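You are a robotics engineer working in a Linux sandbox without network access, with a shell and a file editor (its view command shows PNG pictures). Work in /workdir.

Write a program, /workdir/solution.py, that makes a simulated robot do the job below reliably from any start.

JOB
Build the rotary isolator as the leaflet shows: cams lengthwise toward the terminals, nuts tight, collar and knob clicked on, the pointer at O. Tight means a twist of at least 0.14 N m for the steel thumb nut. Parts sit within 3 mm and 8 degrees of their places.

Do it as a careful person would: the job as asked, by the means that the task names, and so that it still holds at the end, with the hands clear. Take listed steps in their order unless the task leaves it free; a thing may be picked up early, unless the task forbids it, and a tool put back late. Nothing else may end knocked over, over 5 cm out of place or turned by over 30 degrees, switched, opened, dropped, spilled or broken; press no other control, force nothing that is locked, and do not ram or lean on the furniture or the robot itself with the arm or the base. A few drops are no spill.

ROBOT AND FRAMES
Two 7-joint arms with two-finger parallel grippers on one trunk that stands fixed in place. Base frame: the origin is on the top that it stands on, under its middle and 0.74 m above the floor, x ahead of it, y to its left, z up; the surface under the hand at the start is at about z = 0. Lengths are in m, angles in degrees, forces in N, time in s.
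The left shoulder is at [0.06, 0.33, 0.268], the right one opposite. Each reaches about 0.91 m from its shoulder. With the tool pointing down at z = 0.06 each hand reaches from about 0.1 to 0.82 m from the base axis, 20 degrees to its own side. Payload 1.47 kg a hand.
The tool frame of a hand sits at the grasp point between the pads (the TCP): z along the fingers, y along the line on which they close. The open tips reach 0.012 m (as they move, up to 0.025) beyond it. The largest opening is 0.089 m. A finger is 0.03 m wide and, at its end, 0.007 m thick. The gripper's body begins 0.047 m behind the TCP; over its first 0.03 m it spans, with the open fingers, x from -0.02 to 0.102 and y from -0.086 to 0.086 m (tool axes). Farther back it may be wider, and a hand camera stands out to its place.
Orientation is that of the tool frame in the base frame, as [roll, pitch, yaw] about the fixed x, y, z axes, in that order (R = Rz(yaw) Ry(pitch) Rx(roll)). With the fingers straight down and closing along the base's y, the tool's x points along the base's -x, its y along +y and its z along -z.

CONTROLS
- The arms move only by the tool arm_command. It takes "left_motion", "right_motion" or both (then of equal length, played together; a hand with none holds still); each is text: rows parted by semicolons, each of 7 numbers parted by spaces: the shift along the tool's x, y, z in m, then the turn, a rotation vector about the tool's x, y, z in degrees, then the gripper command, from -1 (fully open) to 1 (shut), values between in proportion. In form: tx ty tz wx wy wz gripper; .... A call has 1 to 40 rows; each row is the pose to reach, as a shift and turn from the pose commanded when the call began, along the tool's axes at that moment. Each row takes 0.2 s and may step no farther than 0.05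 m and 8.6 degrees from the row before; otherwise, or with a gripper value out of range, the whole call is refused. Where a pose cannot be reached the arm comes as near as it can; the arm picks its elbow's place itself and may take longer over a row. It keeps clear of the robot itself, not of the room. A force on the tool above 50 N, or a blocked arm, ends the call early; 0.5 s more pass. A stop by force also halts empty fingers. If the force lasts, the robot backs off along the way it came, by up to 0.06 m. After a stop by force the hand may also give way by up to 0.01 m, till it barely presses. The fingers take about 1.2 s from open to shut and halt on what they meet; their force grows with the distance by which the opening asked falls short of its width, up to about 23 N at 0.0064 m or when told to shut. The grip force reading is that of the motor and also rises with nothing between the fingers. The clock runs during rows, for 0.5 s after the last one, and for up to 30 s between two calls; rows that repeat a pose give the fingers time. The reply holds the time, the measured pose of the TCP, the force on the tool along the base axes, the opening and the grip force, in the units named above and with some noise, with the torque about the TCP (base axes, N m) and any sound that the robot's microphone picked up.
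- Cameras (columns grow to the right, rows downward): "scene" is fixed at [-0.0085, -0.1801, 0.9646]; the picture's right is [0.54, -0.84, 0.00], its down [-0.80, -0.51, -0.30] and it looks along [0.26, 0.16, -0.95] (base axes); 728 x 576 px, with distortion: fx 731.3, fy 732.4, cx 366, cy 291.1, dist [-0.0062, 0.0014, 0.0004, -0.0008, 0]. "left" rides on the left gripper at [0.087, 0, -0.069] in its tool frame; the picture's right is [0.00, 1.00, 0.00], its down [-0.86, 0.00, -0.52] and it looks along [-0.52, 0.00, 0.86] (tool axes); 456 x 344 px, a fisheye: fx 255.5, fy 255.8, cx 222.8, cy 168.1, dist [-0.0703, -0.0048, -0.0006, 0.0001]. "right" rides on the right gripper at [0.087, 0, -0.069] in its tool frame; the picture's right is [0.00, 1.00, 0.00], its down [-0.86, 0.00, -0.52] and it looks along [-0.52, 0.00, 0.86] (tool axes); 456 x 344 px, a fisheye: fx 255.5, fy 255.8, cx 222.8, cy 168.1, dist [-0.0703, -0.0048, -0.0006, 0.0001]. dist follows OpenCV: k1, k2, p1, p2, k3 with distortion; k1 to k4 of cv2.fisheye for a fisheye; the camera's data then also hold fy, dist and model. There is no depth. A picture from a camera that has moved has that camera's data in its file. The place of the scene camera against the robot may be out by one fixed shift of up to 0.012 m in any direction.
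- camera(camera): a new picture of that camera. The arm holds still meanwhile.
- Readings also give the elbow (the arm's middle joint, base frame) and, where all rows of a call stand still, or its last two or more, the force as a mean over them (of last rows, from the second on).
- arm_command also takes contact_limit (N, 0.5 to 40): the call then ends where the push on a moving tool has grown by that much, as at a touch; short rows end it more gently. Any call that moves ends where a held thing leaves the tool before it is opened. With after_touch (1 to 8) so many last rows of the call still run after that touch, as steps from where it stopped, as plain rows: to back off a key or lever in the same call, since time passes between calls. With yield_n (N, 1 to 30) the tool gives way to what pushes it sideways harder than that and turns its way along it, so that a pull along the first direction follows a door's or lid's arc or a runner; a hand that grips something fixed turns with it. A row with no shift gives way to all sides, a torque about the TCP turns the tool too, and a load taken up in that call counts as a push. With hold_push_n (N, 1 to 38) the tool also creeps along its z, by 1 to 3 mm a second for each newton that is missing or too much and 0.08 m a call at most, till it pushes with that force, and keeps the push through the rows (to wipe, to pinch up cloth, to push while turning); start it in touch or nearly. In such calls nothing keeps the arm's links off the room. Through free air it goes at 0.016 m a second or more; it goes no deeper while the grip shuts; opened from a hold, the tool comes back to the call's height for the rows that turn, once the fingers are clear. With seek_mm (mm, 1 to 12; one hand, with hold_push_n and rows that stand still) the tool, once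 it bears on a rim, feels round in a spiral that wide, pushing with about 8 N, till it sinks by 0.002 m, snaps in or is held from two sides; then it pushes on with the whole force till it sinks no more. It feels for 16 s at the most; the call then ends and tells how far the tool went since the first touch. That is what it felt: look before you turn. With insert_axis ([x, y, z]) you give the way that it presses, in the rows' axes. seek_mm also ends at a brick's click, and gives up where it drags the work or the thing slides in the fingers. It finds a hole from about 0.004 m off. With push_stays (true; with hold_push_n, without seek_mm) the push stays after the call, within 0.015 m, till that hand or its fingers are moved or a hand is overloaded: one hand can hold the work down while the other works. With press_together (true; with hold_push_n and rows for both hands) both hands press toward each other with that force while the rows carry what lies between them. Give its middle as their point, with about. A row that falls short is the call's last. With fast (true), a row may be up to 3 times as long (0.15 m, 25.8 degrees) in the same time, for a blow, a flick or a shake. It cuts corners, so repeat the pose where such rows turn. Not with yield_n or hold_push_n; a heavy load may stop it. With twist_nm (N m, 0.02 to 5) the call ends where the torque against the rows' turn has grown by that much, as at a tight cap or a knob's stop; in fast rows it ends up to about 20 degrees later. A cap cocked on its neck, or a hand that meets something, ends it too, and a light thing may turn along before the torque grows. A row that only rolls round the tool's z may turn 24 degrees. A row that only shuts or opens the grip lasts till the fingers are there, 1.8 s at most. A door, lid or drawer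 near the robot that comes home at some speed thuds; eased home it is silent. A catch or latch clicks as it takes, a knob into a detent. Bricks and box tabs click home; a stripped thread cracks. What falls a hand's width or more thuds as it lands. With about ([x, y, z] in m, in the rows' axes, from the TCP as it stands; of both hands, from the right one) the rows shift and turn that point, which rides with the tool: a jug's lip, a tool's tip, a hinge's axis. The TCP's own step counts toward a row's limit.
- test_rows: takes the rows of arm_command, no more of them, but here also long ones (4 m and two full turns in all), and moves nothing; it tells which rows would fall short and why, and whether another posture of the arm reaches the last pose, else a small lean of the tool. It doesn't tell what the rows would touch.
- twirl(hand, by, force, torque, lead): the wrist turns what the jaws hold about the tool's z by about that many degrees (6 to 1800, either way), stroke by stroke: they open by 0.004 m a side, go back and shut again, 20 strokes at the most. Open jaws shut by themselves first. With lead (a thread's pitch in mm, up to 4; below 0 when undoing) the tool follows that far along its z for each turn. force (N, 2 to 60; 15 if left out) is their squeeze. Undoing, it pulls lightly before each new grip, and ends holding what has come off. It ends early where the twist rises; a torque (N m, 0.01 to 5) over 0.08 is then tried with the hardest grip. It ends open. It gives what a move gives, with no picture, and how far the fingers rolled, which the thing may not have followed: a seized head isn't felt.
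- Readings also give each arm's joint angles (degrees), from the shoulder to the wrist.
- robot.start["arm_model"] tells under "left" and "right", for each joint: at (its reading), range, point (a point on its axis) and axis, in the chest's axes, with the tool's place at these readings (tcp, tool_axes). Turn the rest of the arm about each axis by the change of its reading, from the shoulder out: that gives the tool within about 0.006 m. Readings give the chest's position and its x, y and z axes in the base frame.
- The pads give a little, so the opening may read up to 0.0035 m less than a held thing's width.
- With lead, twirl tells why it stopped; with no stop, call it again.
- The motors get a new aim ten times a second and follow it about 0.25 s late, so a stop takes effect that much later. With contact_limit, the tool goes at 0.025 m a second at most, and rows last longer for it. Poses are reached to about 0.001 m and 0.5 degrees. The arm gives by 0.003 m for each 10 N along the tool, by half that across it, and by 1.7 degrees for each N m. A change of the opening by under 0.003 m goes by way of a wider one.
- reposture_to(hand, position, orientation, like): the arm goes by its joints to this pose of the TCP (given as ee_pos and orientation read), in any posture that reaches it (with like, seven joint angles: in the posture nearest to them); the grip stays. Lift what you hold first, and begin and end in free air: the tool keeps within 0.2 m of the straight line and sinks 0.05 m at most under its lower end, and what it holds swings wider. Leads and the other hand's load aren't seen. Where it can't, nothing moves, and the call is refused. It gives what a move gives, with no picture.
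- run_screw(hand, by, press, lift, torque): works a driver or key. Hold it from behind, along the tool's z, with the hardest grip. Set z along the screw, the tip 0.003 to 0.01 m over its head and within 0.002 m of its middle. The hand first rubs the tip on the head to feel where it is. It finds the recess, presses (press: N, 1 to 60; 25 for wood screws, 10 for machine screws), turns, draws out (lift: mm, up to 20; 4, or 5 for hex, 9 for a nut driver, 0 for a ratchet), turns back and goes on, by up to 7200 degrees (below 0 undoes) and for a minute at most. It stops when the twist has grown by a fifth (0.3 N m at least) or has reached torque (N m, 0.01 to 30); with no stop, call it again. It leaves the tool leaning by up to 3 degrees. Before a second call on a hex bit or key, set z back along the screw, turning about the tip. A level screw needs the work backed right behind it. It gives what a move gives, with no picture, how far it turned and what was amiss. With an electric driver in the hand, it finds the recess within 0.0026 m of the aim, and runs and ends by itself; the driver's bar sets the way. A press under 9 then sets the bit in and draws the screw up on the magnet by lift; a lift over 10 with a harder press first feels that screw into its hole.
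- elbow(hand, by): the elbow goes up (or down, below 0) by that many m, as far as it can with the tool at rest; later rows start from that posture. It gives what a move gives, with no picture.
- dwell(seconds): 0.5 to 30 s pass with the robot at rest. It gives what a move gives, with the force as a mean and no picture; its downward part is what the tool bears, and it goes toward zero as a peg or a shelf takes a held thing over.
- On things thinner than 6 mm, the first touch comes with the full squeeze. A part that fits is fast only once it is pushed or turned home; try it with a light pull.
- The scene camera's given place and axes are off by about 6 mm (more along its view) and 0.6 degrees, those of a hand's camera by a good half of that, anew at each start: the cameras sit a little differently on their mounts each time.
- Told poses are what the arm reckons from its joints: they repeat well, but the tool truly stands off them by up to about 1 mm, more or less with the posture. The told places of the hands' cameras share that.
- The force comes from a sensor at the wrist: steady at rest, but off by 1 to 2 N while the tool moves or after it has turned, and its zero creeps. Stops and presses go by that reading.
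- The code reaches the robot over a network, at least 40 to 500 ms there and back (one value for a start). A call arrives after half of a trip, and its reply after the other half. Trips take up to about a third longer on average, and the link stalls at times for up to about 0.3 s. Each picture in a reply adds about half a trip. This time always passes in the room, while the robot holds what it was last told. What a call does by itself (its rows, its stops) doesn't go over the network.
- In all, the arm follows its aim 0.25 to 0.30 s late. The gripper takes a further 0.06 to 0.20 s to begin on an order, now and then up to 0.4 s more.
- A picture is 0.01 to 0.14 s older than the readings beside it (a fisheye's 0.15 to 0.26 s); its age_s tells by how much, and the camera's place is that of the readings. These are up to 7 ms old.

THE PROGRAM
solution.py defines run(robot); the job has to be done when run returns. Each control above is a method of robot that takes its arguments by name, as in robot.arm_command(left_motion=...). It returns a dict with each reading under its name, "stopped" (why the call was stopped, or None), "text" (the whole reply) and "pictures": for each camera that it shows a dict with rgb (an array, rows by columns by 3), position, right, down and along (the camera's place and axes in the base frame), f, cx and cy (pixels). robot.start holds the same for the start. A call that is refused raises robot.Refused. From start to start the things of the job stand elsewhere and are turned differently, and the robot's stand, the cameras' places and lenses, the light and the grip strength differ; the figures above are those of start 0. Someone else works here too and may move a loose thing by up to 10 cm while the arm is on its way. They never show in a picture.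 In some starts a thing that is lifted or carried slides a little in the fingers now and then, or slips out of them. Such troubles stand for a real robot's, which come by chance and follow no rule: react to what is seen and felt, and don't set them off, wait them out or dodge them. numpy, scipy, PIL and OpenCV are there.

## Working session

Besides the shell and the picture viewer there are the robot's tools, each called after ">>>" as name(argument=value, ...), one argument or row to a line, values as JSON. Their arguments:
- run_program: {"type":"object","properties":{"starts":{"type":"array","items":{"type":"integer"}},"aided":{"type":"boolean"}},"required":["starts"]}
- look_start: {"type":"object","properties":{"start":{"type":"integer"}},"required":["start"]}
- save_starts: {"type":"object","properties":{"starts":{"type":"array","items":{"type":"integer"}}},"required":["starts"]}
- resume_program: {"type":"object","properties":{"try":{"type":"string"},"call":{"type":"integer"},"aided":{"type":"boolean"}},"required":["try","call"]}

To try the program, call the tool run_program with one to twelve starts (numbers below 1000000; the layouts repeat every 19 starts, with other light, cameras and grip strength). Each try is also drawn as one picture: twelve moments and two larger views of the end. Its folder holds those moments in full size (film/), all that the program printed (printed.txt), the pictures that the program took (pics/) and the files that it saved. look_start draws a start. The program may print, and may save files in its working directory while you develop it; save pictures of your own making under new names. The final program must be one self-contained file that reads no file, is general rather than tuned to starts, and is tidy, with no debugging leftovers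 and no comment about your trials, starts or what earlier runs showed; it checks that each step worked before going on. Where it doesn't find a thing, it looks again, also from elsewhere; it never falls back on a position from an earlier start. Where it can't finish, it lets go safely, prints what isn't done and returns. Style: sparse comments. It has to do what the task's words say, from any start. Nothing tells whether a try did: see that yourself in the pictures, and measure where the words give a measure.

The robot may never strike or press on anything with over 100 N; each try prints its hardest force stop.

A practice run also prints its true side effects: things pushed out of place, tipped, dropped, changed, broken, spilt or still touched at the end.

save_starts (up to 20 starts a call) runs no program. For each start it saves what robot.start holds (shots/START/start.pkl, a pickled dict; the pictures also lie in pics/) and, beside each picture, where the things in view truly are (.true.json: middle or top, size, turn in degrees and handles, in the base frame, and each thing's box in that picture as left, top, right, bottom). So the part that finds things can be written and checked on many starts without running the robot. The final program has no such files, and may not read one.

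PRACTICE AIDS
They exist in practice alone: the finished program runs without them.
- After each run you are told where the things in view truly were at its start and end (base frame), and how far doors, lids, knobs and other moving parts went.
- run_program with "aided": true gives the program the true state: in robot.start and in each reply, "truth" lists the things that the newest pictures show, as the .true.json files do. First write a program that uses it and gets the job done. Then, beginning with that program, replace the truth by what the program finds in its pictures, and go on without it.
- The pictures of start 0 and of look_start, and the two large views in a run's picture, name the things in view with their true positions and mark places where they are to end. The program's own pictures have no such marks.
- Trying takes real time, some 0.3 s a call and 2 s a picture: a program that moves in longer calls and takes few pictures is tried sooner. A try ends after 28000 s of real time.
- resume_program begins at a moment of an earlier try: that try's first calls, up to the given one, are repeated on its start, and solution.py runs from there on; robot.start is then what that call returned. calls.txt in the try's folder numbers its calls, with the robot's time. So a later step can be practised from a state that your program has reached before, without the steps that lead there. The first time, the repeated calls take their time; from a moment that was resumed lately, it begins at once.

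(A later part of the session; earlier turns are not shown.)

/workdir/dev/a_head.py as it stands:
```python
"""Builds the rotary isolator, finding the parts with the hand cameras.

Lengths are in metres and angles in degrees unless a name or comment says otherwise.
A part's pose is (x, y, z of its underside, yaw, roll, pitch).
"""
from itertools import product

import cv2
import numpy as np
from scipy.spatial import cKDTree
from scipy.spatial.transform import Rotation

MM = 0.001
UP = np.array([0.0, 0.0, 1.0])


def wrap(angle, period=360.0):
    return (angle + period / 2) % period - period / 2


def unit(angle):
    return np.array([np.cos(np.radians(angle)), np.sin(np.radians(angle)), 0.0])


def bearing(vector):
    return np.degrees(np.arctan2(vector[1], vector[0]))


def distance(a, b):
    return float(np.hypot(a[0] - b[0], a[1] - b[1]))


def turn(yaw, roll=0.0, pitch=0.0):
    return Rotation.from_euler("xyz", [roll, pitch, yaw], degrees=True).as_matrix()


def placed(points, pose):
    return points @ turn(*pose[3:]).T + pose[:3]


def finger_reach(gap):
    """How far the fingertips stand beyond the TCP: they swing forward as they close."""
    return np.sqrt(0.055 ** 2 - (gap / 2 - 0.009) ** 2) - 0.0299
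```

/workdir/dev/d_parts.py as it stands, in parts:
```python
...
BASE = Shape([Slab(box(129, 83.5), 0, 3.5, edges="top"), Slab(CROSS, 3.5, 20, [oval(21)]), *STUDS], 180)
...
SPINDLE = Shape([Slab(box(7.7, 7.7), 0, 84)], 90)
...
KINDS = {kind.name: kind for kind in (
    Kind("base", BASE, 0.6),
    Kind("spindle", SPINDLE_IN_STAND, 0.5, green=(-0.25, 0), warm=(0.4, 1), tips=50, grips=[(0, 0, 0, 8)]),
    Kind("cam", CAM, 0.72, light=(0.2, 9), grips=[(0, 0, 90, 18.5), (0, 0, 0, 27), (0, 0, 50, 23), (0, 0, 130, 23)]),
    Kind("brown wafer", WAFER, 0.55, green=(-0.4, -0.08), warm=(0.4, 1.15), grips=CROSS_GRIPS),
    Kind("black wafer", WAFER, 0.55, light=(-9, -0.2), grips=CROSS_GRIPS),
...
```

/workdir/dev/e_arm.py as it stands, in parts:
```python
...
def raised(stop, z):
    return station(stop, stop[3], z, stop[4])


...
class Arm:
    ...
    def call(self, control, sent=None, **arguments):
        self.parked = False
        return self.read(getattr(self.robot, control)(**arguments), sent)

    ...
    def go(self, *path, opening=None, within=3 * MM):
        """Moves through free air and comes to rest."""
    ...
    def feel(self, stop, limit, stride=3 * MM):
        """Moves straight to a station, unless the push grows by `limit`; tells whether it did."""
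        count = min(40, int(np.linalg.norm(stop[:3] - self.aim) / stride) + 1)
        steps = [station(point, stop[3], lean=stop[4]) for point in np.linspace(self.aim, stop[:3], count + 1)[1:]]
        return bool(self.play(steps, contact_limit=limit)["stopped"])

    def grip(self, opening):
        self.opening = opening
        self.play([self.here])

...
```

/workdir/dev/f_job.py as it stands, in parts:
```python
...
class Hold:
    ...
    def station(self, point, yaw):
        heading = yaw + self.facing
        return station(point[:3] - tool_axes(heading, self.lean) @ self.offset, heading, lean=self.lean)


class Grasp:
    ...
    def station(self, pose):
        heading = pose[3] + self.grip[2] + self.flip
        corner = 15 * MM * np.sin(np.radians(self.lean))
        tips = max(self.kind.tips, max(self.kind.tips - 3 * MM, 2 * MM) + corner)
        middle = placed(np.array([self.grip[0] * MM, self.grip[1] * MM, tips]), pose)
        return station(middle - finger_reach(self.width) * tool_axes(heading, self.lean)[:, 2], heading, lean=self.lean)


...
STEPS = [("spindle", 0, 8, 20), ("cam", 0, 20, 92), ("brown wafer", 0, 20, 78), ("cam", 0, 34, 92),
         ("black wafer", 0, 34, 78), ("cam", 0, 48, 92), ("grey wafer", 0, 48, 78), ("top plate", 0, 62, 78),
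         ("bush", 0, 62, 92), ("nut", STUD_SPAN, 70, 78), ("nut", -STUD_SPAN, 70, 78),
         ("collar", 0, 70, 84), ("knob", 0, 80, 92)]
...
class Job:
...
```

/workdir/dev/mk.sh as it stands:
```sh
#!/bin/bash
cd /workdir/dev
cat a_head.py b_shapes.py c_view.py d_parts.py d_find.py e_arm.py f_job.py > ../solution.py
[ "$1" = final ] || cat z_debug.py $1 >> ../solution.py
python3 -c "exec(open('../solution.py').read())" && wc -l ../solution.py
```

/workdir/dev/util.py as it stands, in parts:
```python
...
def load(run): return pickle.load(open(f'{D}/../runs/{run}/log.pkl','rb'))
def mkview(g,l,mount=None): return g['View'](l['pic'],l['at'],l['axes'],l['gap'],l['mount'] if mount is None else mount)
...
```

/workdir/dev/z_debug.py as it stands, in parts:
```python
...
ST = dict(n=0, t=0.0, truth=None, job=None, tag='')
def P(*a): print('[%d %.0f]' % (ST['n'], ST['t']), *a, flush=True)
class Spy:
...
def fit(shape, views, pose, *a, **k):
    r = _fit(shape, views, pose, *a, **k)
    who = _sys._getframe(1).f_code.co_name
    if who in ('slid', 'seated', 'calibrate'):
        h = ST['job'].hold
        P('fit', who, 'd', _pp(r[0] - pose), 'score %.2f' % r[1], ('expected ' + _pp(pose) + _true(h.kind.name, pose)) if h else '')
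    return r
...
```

View /workdir/runs/016_start14/film.png

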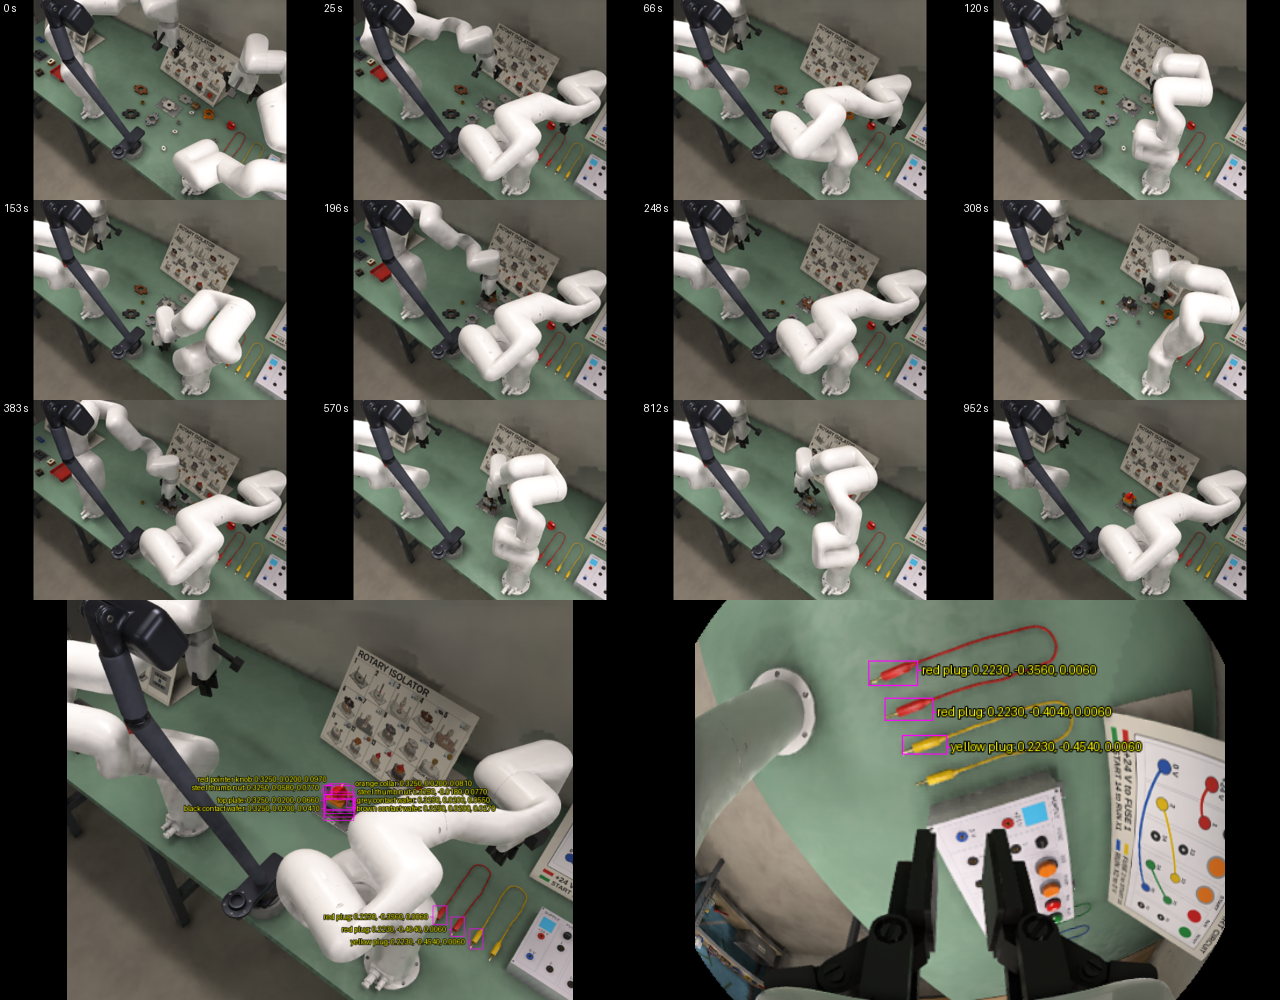

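```bash
cd /workdir/dev
cat > r2.py <<'E'

def run(robot):
    robot = Spy(robot)
    robot.start.setdefault('arm_model', {n: {'point': [[0.06, 0.33 * s, 0.0]]} for n, s in (('left', 1), ('right', -1))})
    job = Job(robot); arm = job.arms[0]
    def nuts():
        r = robot.camera(camera='right')
        P('keys', list(r.keys())) if ST['n'] < 3 else 0
        P([(t['centre'], t['yaw']) for t in r['truth'] if 'nut' in t['name']], 'heading %.1f' % arm.heading)
    nuts()
    here = arm.here
    for torque in (0.14, 0.2, 0.25, 0.3, 0.4):
        r = arm.call('twirl', hand='right', by=180, lead=1.0, torque=torque); nuts()
    print(r['text']); print({k: v for k, v in r.items() if not k.startswith(('left', 'right', 'chest', 'text', 'truth'))})
    arm.opening = 0.033
    arm.go(raised(arm.here, 0.145))
    stop = station((0.325, -0.0185), 180, 0.1)
    arm.go(raised(stop, 0.145)); arm.feel(stop, 5); nuts()
    arm.grip(0)
    for twist in (0.1, 0.14, 0.18, 0.22):
        g = 1
        r = arm.call('arm_command', right_motion=';'.join('0 0 0 0 0 %f 1' % (0.5 * (i + 1)) for i in range(40)), twist_nm=twist); P(r['right_torque']); nuts()
E
./mk.sh r2.py
```

```text
1095 ../solution.py
```

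>>> resume_program(
  try="015_start14",
  call=314,
  aided=true,
)

```text
start 14: the program ran to its end; ended at 957 s after 24 calls; force stops 0; side effects: switch nut0 is still touched; picture: runs/017_start14/film.png
truly, at the start (base frame, m): square spindle middle [0.415, -0.095, 0.046], turned -90.0 degrees; brown contact wafer middle [0.319, 0.221, 0.007], turned 93.0 degrees; white cam middle [0.209, -0.103, 0.007], turned 29.0 degrees; black contact wafer middle [0.156, 0.15, 0.007], turned -56.0 degrees; white cam middle [0.362, -0.103, 0.007], turned 43.0 degrees; grey contact wafer middle [0.199, 0.038, 0.007], turned -174.0 degrees; white cam middle [0.098, -0.116, 0.007], turned 140.0 degrees; top plate middle [0.424, -0.019, 0.004], turned -92.0 degrees; brass bush middle [0.253, 0.151, 0.008], turned 102.0 degrees; steel thumb nut middle [0.269, -0.083, 0.007], turned -27.0 degrees; steel thumb nut middle [0.295, -0.29, 0.007], turned -47.0 degrees; orange collar middle [0.413, -0.18, 0.011], turned -58.0 degrees; red pointer knob middle [0.422, -0.312, 0.016], turned 164.0 degrees; leaflet middle [0.595, 0.023, 0.133], turned -98.0 degrees; detent hub middle [0.325, 0.02, 0.012], turned to 0.0 degrees (shut 0.0, open 90.0); red lead middle [0.342, -0.38, 0.003]
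truly, at the end (base frame, m): square spindle middle [0.325, 0.02, 0.05], turned -90.0 degrees; brown contact wafer middle [0.325, 0.02, 0.027], turned 90.0 degrees; white cam middle [0.325, 0.02, 0.041], turned -90.0 degrees; black contact wafer middle [0.325, 0.02, 0.041], turned 90.0 degrees; white cam middle [0.325, 0.02, 0.055], turned -90.0 degrees; grey contact wafer middle [0.325, 0.02, 0.055], turned -90.0 degrees; white cam middle [0.325, 0.02, 0.027], turned 90.0 degrees; top plate middle [0.325, 0.02, 0.066], turned -90.0 degrees; brass bush middle [0.325, 0.02, 0.07], turned 158.0 degrees; steel thumb nut middle [0.325, -0.018, 0.077], turned 42.0 degrees; steel thumb nut middle [0.325, 0.058, 0.077], turned 4.0 degrees; orange collar middle [0.413, -0.18, 0.011], turned -58.0 degrees; red pointer knob middle [0.422, -0.312, 0.016], turned 164.0 degrees; detent hub middle [0.325, 0.02, 0.012], turned to 0.0 degrees (shut 0.0, open 90.0); leaflet middle [0.595, 0.023, 0.133], turned -98.0 degrees; red plug middle [0.223, -0.356, 0.006], turned -90.0 degrees
truly, parts that move: detent hub turns from 0 (shut) to 90 (open) degrees: 0 at the start, 0 to 0 on the way, 0 at the end
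.325, 0.058, 0.077], 5.0)] heading -60.6
[10 919] twirl {'hand': 'right', 'by': 180, 'lead': 1.0, 'torque': 0.4} at [324.4  58.1  97.9] F [0.6, 0.3, -0.2] T [-0.01, 0.06, -0.04] gap 0.0329 | stopped: - | fingers rolled: 180.0 / strokes: 2
[11 919] [([0.325, -0.018, 0.077], 44.0), ([0.325, 0.058, 0.077], 4.0)] heading -60.8
time_s: 919.2
left_ee_pos: [0.2797, 0.4198, 0.2798]
left_orientation: [179.8, -0.3, -69.7]
left_ft_force: [0.1, 0.3, -0.2]
left_mean force: [0.01, 0.29, -0.26]
left_torque: [-0.05, 0.0, 0.0]
left_finger_gap: 0.0279
left_finger_force: 0.0
left_joint angles: [-21.7, -49.2, -0.6, 147.4, -0.2, 82.0, -91.7]
left_elbow: [-0.1149, 0.2608, 0.499]
right_ee_pos: [0.3244, 0.0581, 0.0979]
right_orientation: [-179.5, -0.7, -60.8]
right_ft_force: [0.6, 0.3, -0.2]
right_mean force: [0.68, 0.8, -0.25]
right_torque: [-0.01, 0.06, -0.04]
right_finger_gap: 0.0329
right_finger_force: 0.1
right_joint angles: [42.2, 10.9, 14.0, 127.2, -5.1, 42.1, 120.5]
right_elbow: [0.1299, -0.25, 0.5461]
chest position: [-0.0002, -0.0001, 0.2678]
chest axes: [[1.0, 0.0, 0.0], [0.0, 1.0, 0.0], [0.0, 0.0, 1.0]]
fingers rolled: 180.0
strokes: 2
{'stopped': None, 'time_s': 919.2, 'fingers rolled': 180.0, 'strokes': 2, 'pictures': {}}
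[15 933] [([0.325, -0.018, 0.077], 44.0), ([0.325, 0.058, 0.077], 4.0)] heading -179.8
[17 937] arm_command {'twist_nm': 0.1} at [325.2 -18.  100. ] F [-0.3, 0.9, 0.2] T [0.06, 0.0, -0.12] gap 0.0217 | stopped: stopped in row 3 (right hand): the torque grew by the amount asked; the commanded pose is now the measured one | 
[17 937] [0.06, 0.0, -0.12]
[18 937] [([0.325, -0.018, 0.077], 44.0), ([0.325, 0.058, 0.077], 4.0)] heading 179.7
[19 941] arm_command {'twist_nm': 0.14} at [325.1 -18.   99.9] F [-0.4, 0.3, 0.0] T [-0.05, 0.01, -0.1] gap 0.0217 | stopped: stopped in row 8 (right hand): the torque grew by the amount asked; the commanded pose is now the measured one | 
[19 941] [-0.05, 0.01, -0.1]
[20 941] [([0.325, -0.018, 0.077], 44.0), ([0.325, 0.058, 0.077], 4.0)] heading 176.9
[21 944] arm_command {'twist_nm': 0.18} at [325.  -18.   99.9] F [-0.7, -0.3, 1.1] T [-0.04, -0.01, -0.03] gap 0.022 | stopped: stopped in row 8 (right hand): the torque grew by the amount asked; the commanded pose is now the measured one | 
[21 944] [-0.04, -0.01, -0.03]
[22 944] [([0.325, -0.018, 0.077], 44.0), ([0.325, 0.058, 0.077], 4.0)] heading 174.3
[23 956] [-0.02, 0.04, 0.08]
[24 956] [([0.325, -0.018, 0.077], 42.0), ([0.325, 0.058, 0.077], 4.0)] heading 154.7
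```

```bash
cd /workdir; head -14 runs/017_start14/printed.txt | cut -c1-330
```

```text
[1 0] keys ['stopped', 'text', 'taken', 'truth', 'pictures']
[1 0] [([0.325, -0.018, 0.077], 44.0), ([0.325, 0.058, 0.077], 13.0)] heading -56.2
[2 849] twirl {'hand': 'right', 'by': 180, 'lead': 1.0, 'torque': 0.14} at [324.3  58.3  99.3] F [0.2, 0.7, -0.4] T [-0.07, 0.01, -0.04] gap 0.0329 | stopped: the twist at the wrist rose to the torque asked for | fingers rolled: 1.0 / strokes: 2 / stopped: the twist at the wrist rose to the torque asked for
[3 849] [([0.325, -0.018, 0.077], 44.0), ([0.325, 0.058, 0.077], 12.0)] heading -57.2
[4 862] twirl {'hand': 'right', 'by': 180, 'lead': 1.0, 'torque': 0.2} at [324.1  58.7  99.1] F [0.4, 0.8, -0.5] T [-0.08, 0.03, -0.03] gap 0.0341 | stopped: the twist at the wrist rose to the torque asked for | fingers rolled: 1.0 / strokes: 2 / stopped: the twist at the wrist rose to the torque asked for
[5 862] [([0.325, -0.018, 0.077], 44.0), ([0.325, 0.058, 0.077], 12.0)] heading -61.1
[6 881] twirl {'hand': 'right', 'by': 180, 'lead': 1.0, 'torque': 0.25} at [324.5  57.9  98.7] F [0.6, 0.6, -0.3] T [-0.05, 0.07, -0.03] gap 0.0329 | stopped: - | fingers rolled: 180.0 / strokes: 2
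[7 881] [([0.325, -0.018, 0.077], 44.0), ([0.325, 0.058, 0.077], 6.0)] heading -61.0
[8 901] twirl {'hand': 'right', 'by': 180, 'lead': 1.0, 'torque': 0.3} at [325.7  58.   98. ] F [0.4, 0.6, -0.2] T [-0.05, 0.04, -0.04] gap 0.0329 | stopped: - | fingers rolled: 180.0 / strokes: 2
[9 901] [([0.325, -0.018, 0.077], 44.0), ([0.325, 0.058, 0.077], 5.0)] heading -60.6
[10 919] twirl {'hand': 'right', 'by': 180, 'lead': 1.0, 'torque': 0.4} at [324.4  58.1  97.9] F [0.6, 0.3, -0.2] T [-0.01, 0.06, -0.04] gap 0.0329 | stopped: - | fingers rolled: 180.0 / strokes: 2
[11 919] [([0.325, -0.018, 0.077], 44.0), ([0.325, 0.058, 0.077], 4.0)] heading -60.8
time_s: 919.2
left_ee_pos: [0.2797, 0.4198, 0.2798]
```

```bash
cd /workdir/dev
cat > t8.py <<'E'
import sys; from util import *
exec(src('a_head','b_shapes','c_view','d_parts','d_find','e_arm','f_job'))
np.set_printoptions(suppress=True, precision=1, linewidth=200)
ST2=[(n,a,81.3 if n=='knob' else h) for n,a,h,_ in STEPS]
def shp(n): return SPINDLE if n=='spindle' else KINDS[n].shape
for run in sys.argv[1:]:
  for l in load(run):
    if l['tag']!='build': continue
    v=mkview(globals(),l); b=l['base']; k=l['step']
    def seat(i):
        n,a,h=ST2[i]; return np.array([*placed(np.array([a,0,h])*MM,b),b[3],0,0])
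    fixed=[(BASE,b)]+[(shp(ST2[i][0]),seat(i)) for i in range(k)]
    sl=(1*MM,1*MM,3*MM,3,0,0)
    p,s=fit(shp(ST2[k][0]),[v],seat(k),sl,others=fixed)
    p2,s2=fit(shp(ST2[k][0]),[v],seat(k)-[0,0,.005,0,0,0],sl,others=fixed[:2])
    out='%-12s d %s s %.2f | low5: d %s s %.2f'%(ST2[k][0],(p-seat(k))[:4]*[1e3,1e3,1e3,1],s,(p2-seat(k))[:3]*1e3,s2)
    if k<12:
        p3,s3=fit(shp(ST2[k+1][0]),[v],seat(k+1),sl,others=fixed+[(shp(ST2[k][0]),seat(k))])
        out+=' | absent next: d %s s %.2f'%((p3-seat(k+1))[:3]*1e3,s3)
    print(out)
E
python3 t8.py 015_start14 015_start8 016_start14
```

```text
spindle      d [-0.1  0.3  0.1 -0.4] s 0.71 | low5: d [ 0.1 -0.3 -5.2] s 0.28 | absent next: d [ 1.1 -0.2 -3.9] s 0.34
cam          d [ 0.2  0.3 -0.8 -0.1] s 0.70 | low5: d [-0.4  0.2 -2.4] s 0.71 | absent next: d [ 0.3 -0.9 -5.1] s 0.19
brown wafer  d [-0.2  0.3 -1.7 -0.2] s 0.85 | low5: d [-0.2  0.4 -1.8] s 0.85 | absent next: d [-0.2 -0.3 -2. ] s 0.38
cam          d [0.9 0.4 0.3 0.5] s 0.75 | low5: d [ 0.2  0.5 -1.2] s 0.70 | absent next: d [-0.  -0.3  0.6] s 0.14
black wafer  d [ 0.4 -1.1 -2.1 -0.2] s 0.78 | low5: d [ 0.3  0.1 -1.9] s 0.53 | absent next: d [ 0.   0.3 -3.3] s 0.40
cam          d [ 0.7 -0.   0.1  0.4] s 0.75 | low5: d [ 0.2 -0.  -1.1] s 0.71 | absent next: d [ 0.   1.1 -1.4] s 0.19
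grey wafer   d [ 0.3 -0.3 -0.7 -0.1] s 0.83 | low5: d [ 0.3 -0.2 -0.9] s 0.83 | absent next: d [ 1.4 -0.6 -0.9] s 0.35
top plate    d [ 0.5  0.2  0.2 -0.5] s 0.81 | low5: d [ 0.5  0.1 -0. ] s 0.81 | absent next: d [ 0.   0.  -0.4] s 0.24
bush         d [-0.1  0.4  0.1  0. ] s 0.87 | low5: d [-0.2 -0.3 -5.7] s 0.49 | absent next: d [-0.  -1.  -2.6] s 0.31
nut          d [ 0.4 -0.1 -0.3  0. ] s 0.86 | low5: d [ 0.2 -0.5 -0.9] s 0.84 | absent next: d [ 0.7  0.1 -1.3] s 0.18
nut          d [ 0.2 -0.1  0.9  0. ] s 0.88 | low5: d [-0.5  0.1 -2.4] s 0.32 | absent next: d [ 0.2 -0.2  0.2] s 0.23
spindle      d [0.1 0.2 0.2 0.1] s 0.74 | low5: d [ 0.  -0.1 -5.2] s 0.34 | absent next: d [ 0.7  0.1 -1.5] s 0.33
cam          d [-0.2  0.4 -1.  -0.2] s 0.70 | low5: d [-0.8  0.4 -2.4] s 0.70 | absent next: d [ 0.4 -0.8 -5.4] s 0.23
collar       d [-0.1  0.6  0.6 -0.4] s 0.68 | low5: d [-0.2  1.9 -1.8] s 0.36 | absent next: d [-0.2  2.3  1.6] s 0.46
knob         d [-0.5  0.6  0.6 -1. ] s 0.53 | low5: d [ 0.2  0.5 -2.5] s 0.54
```

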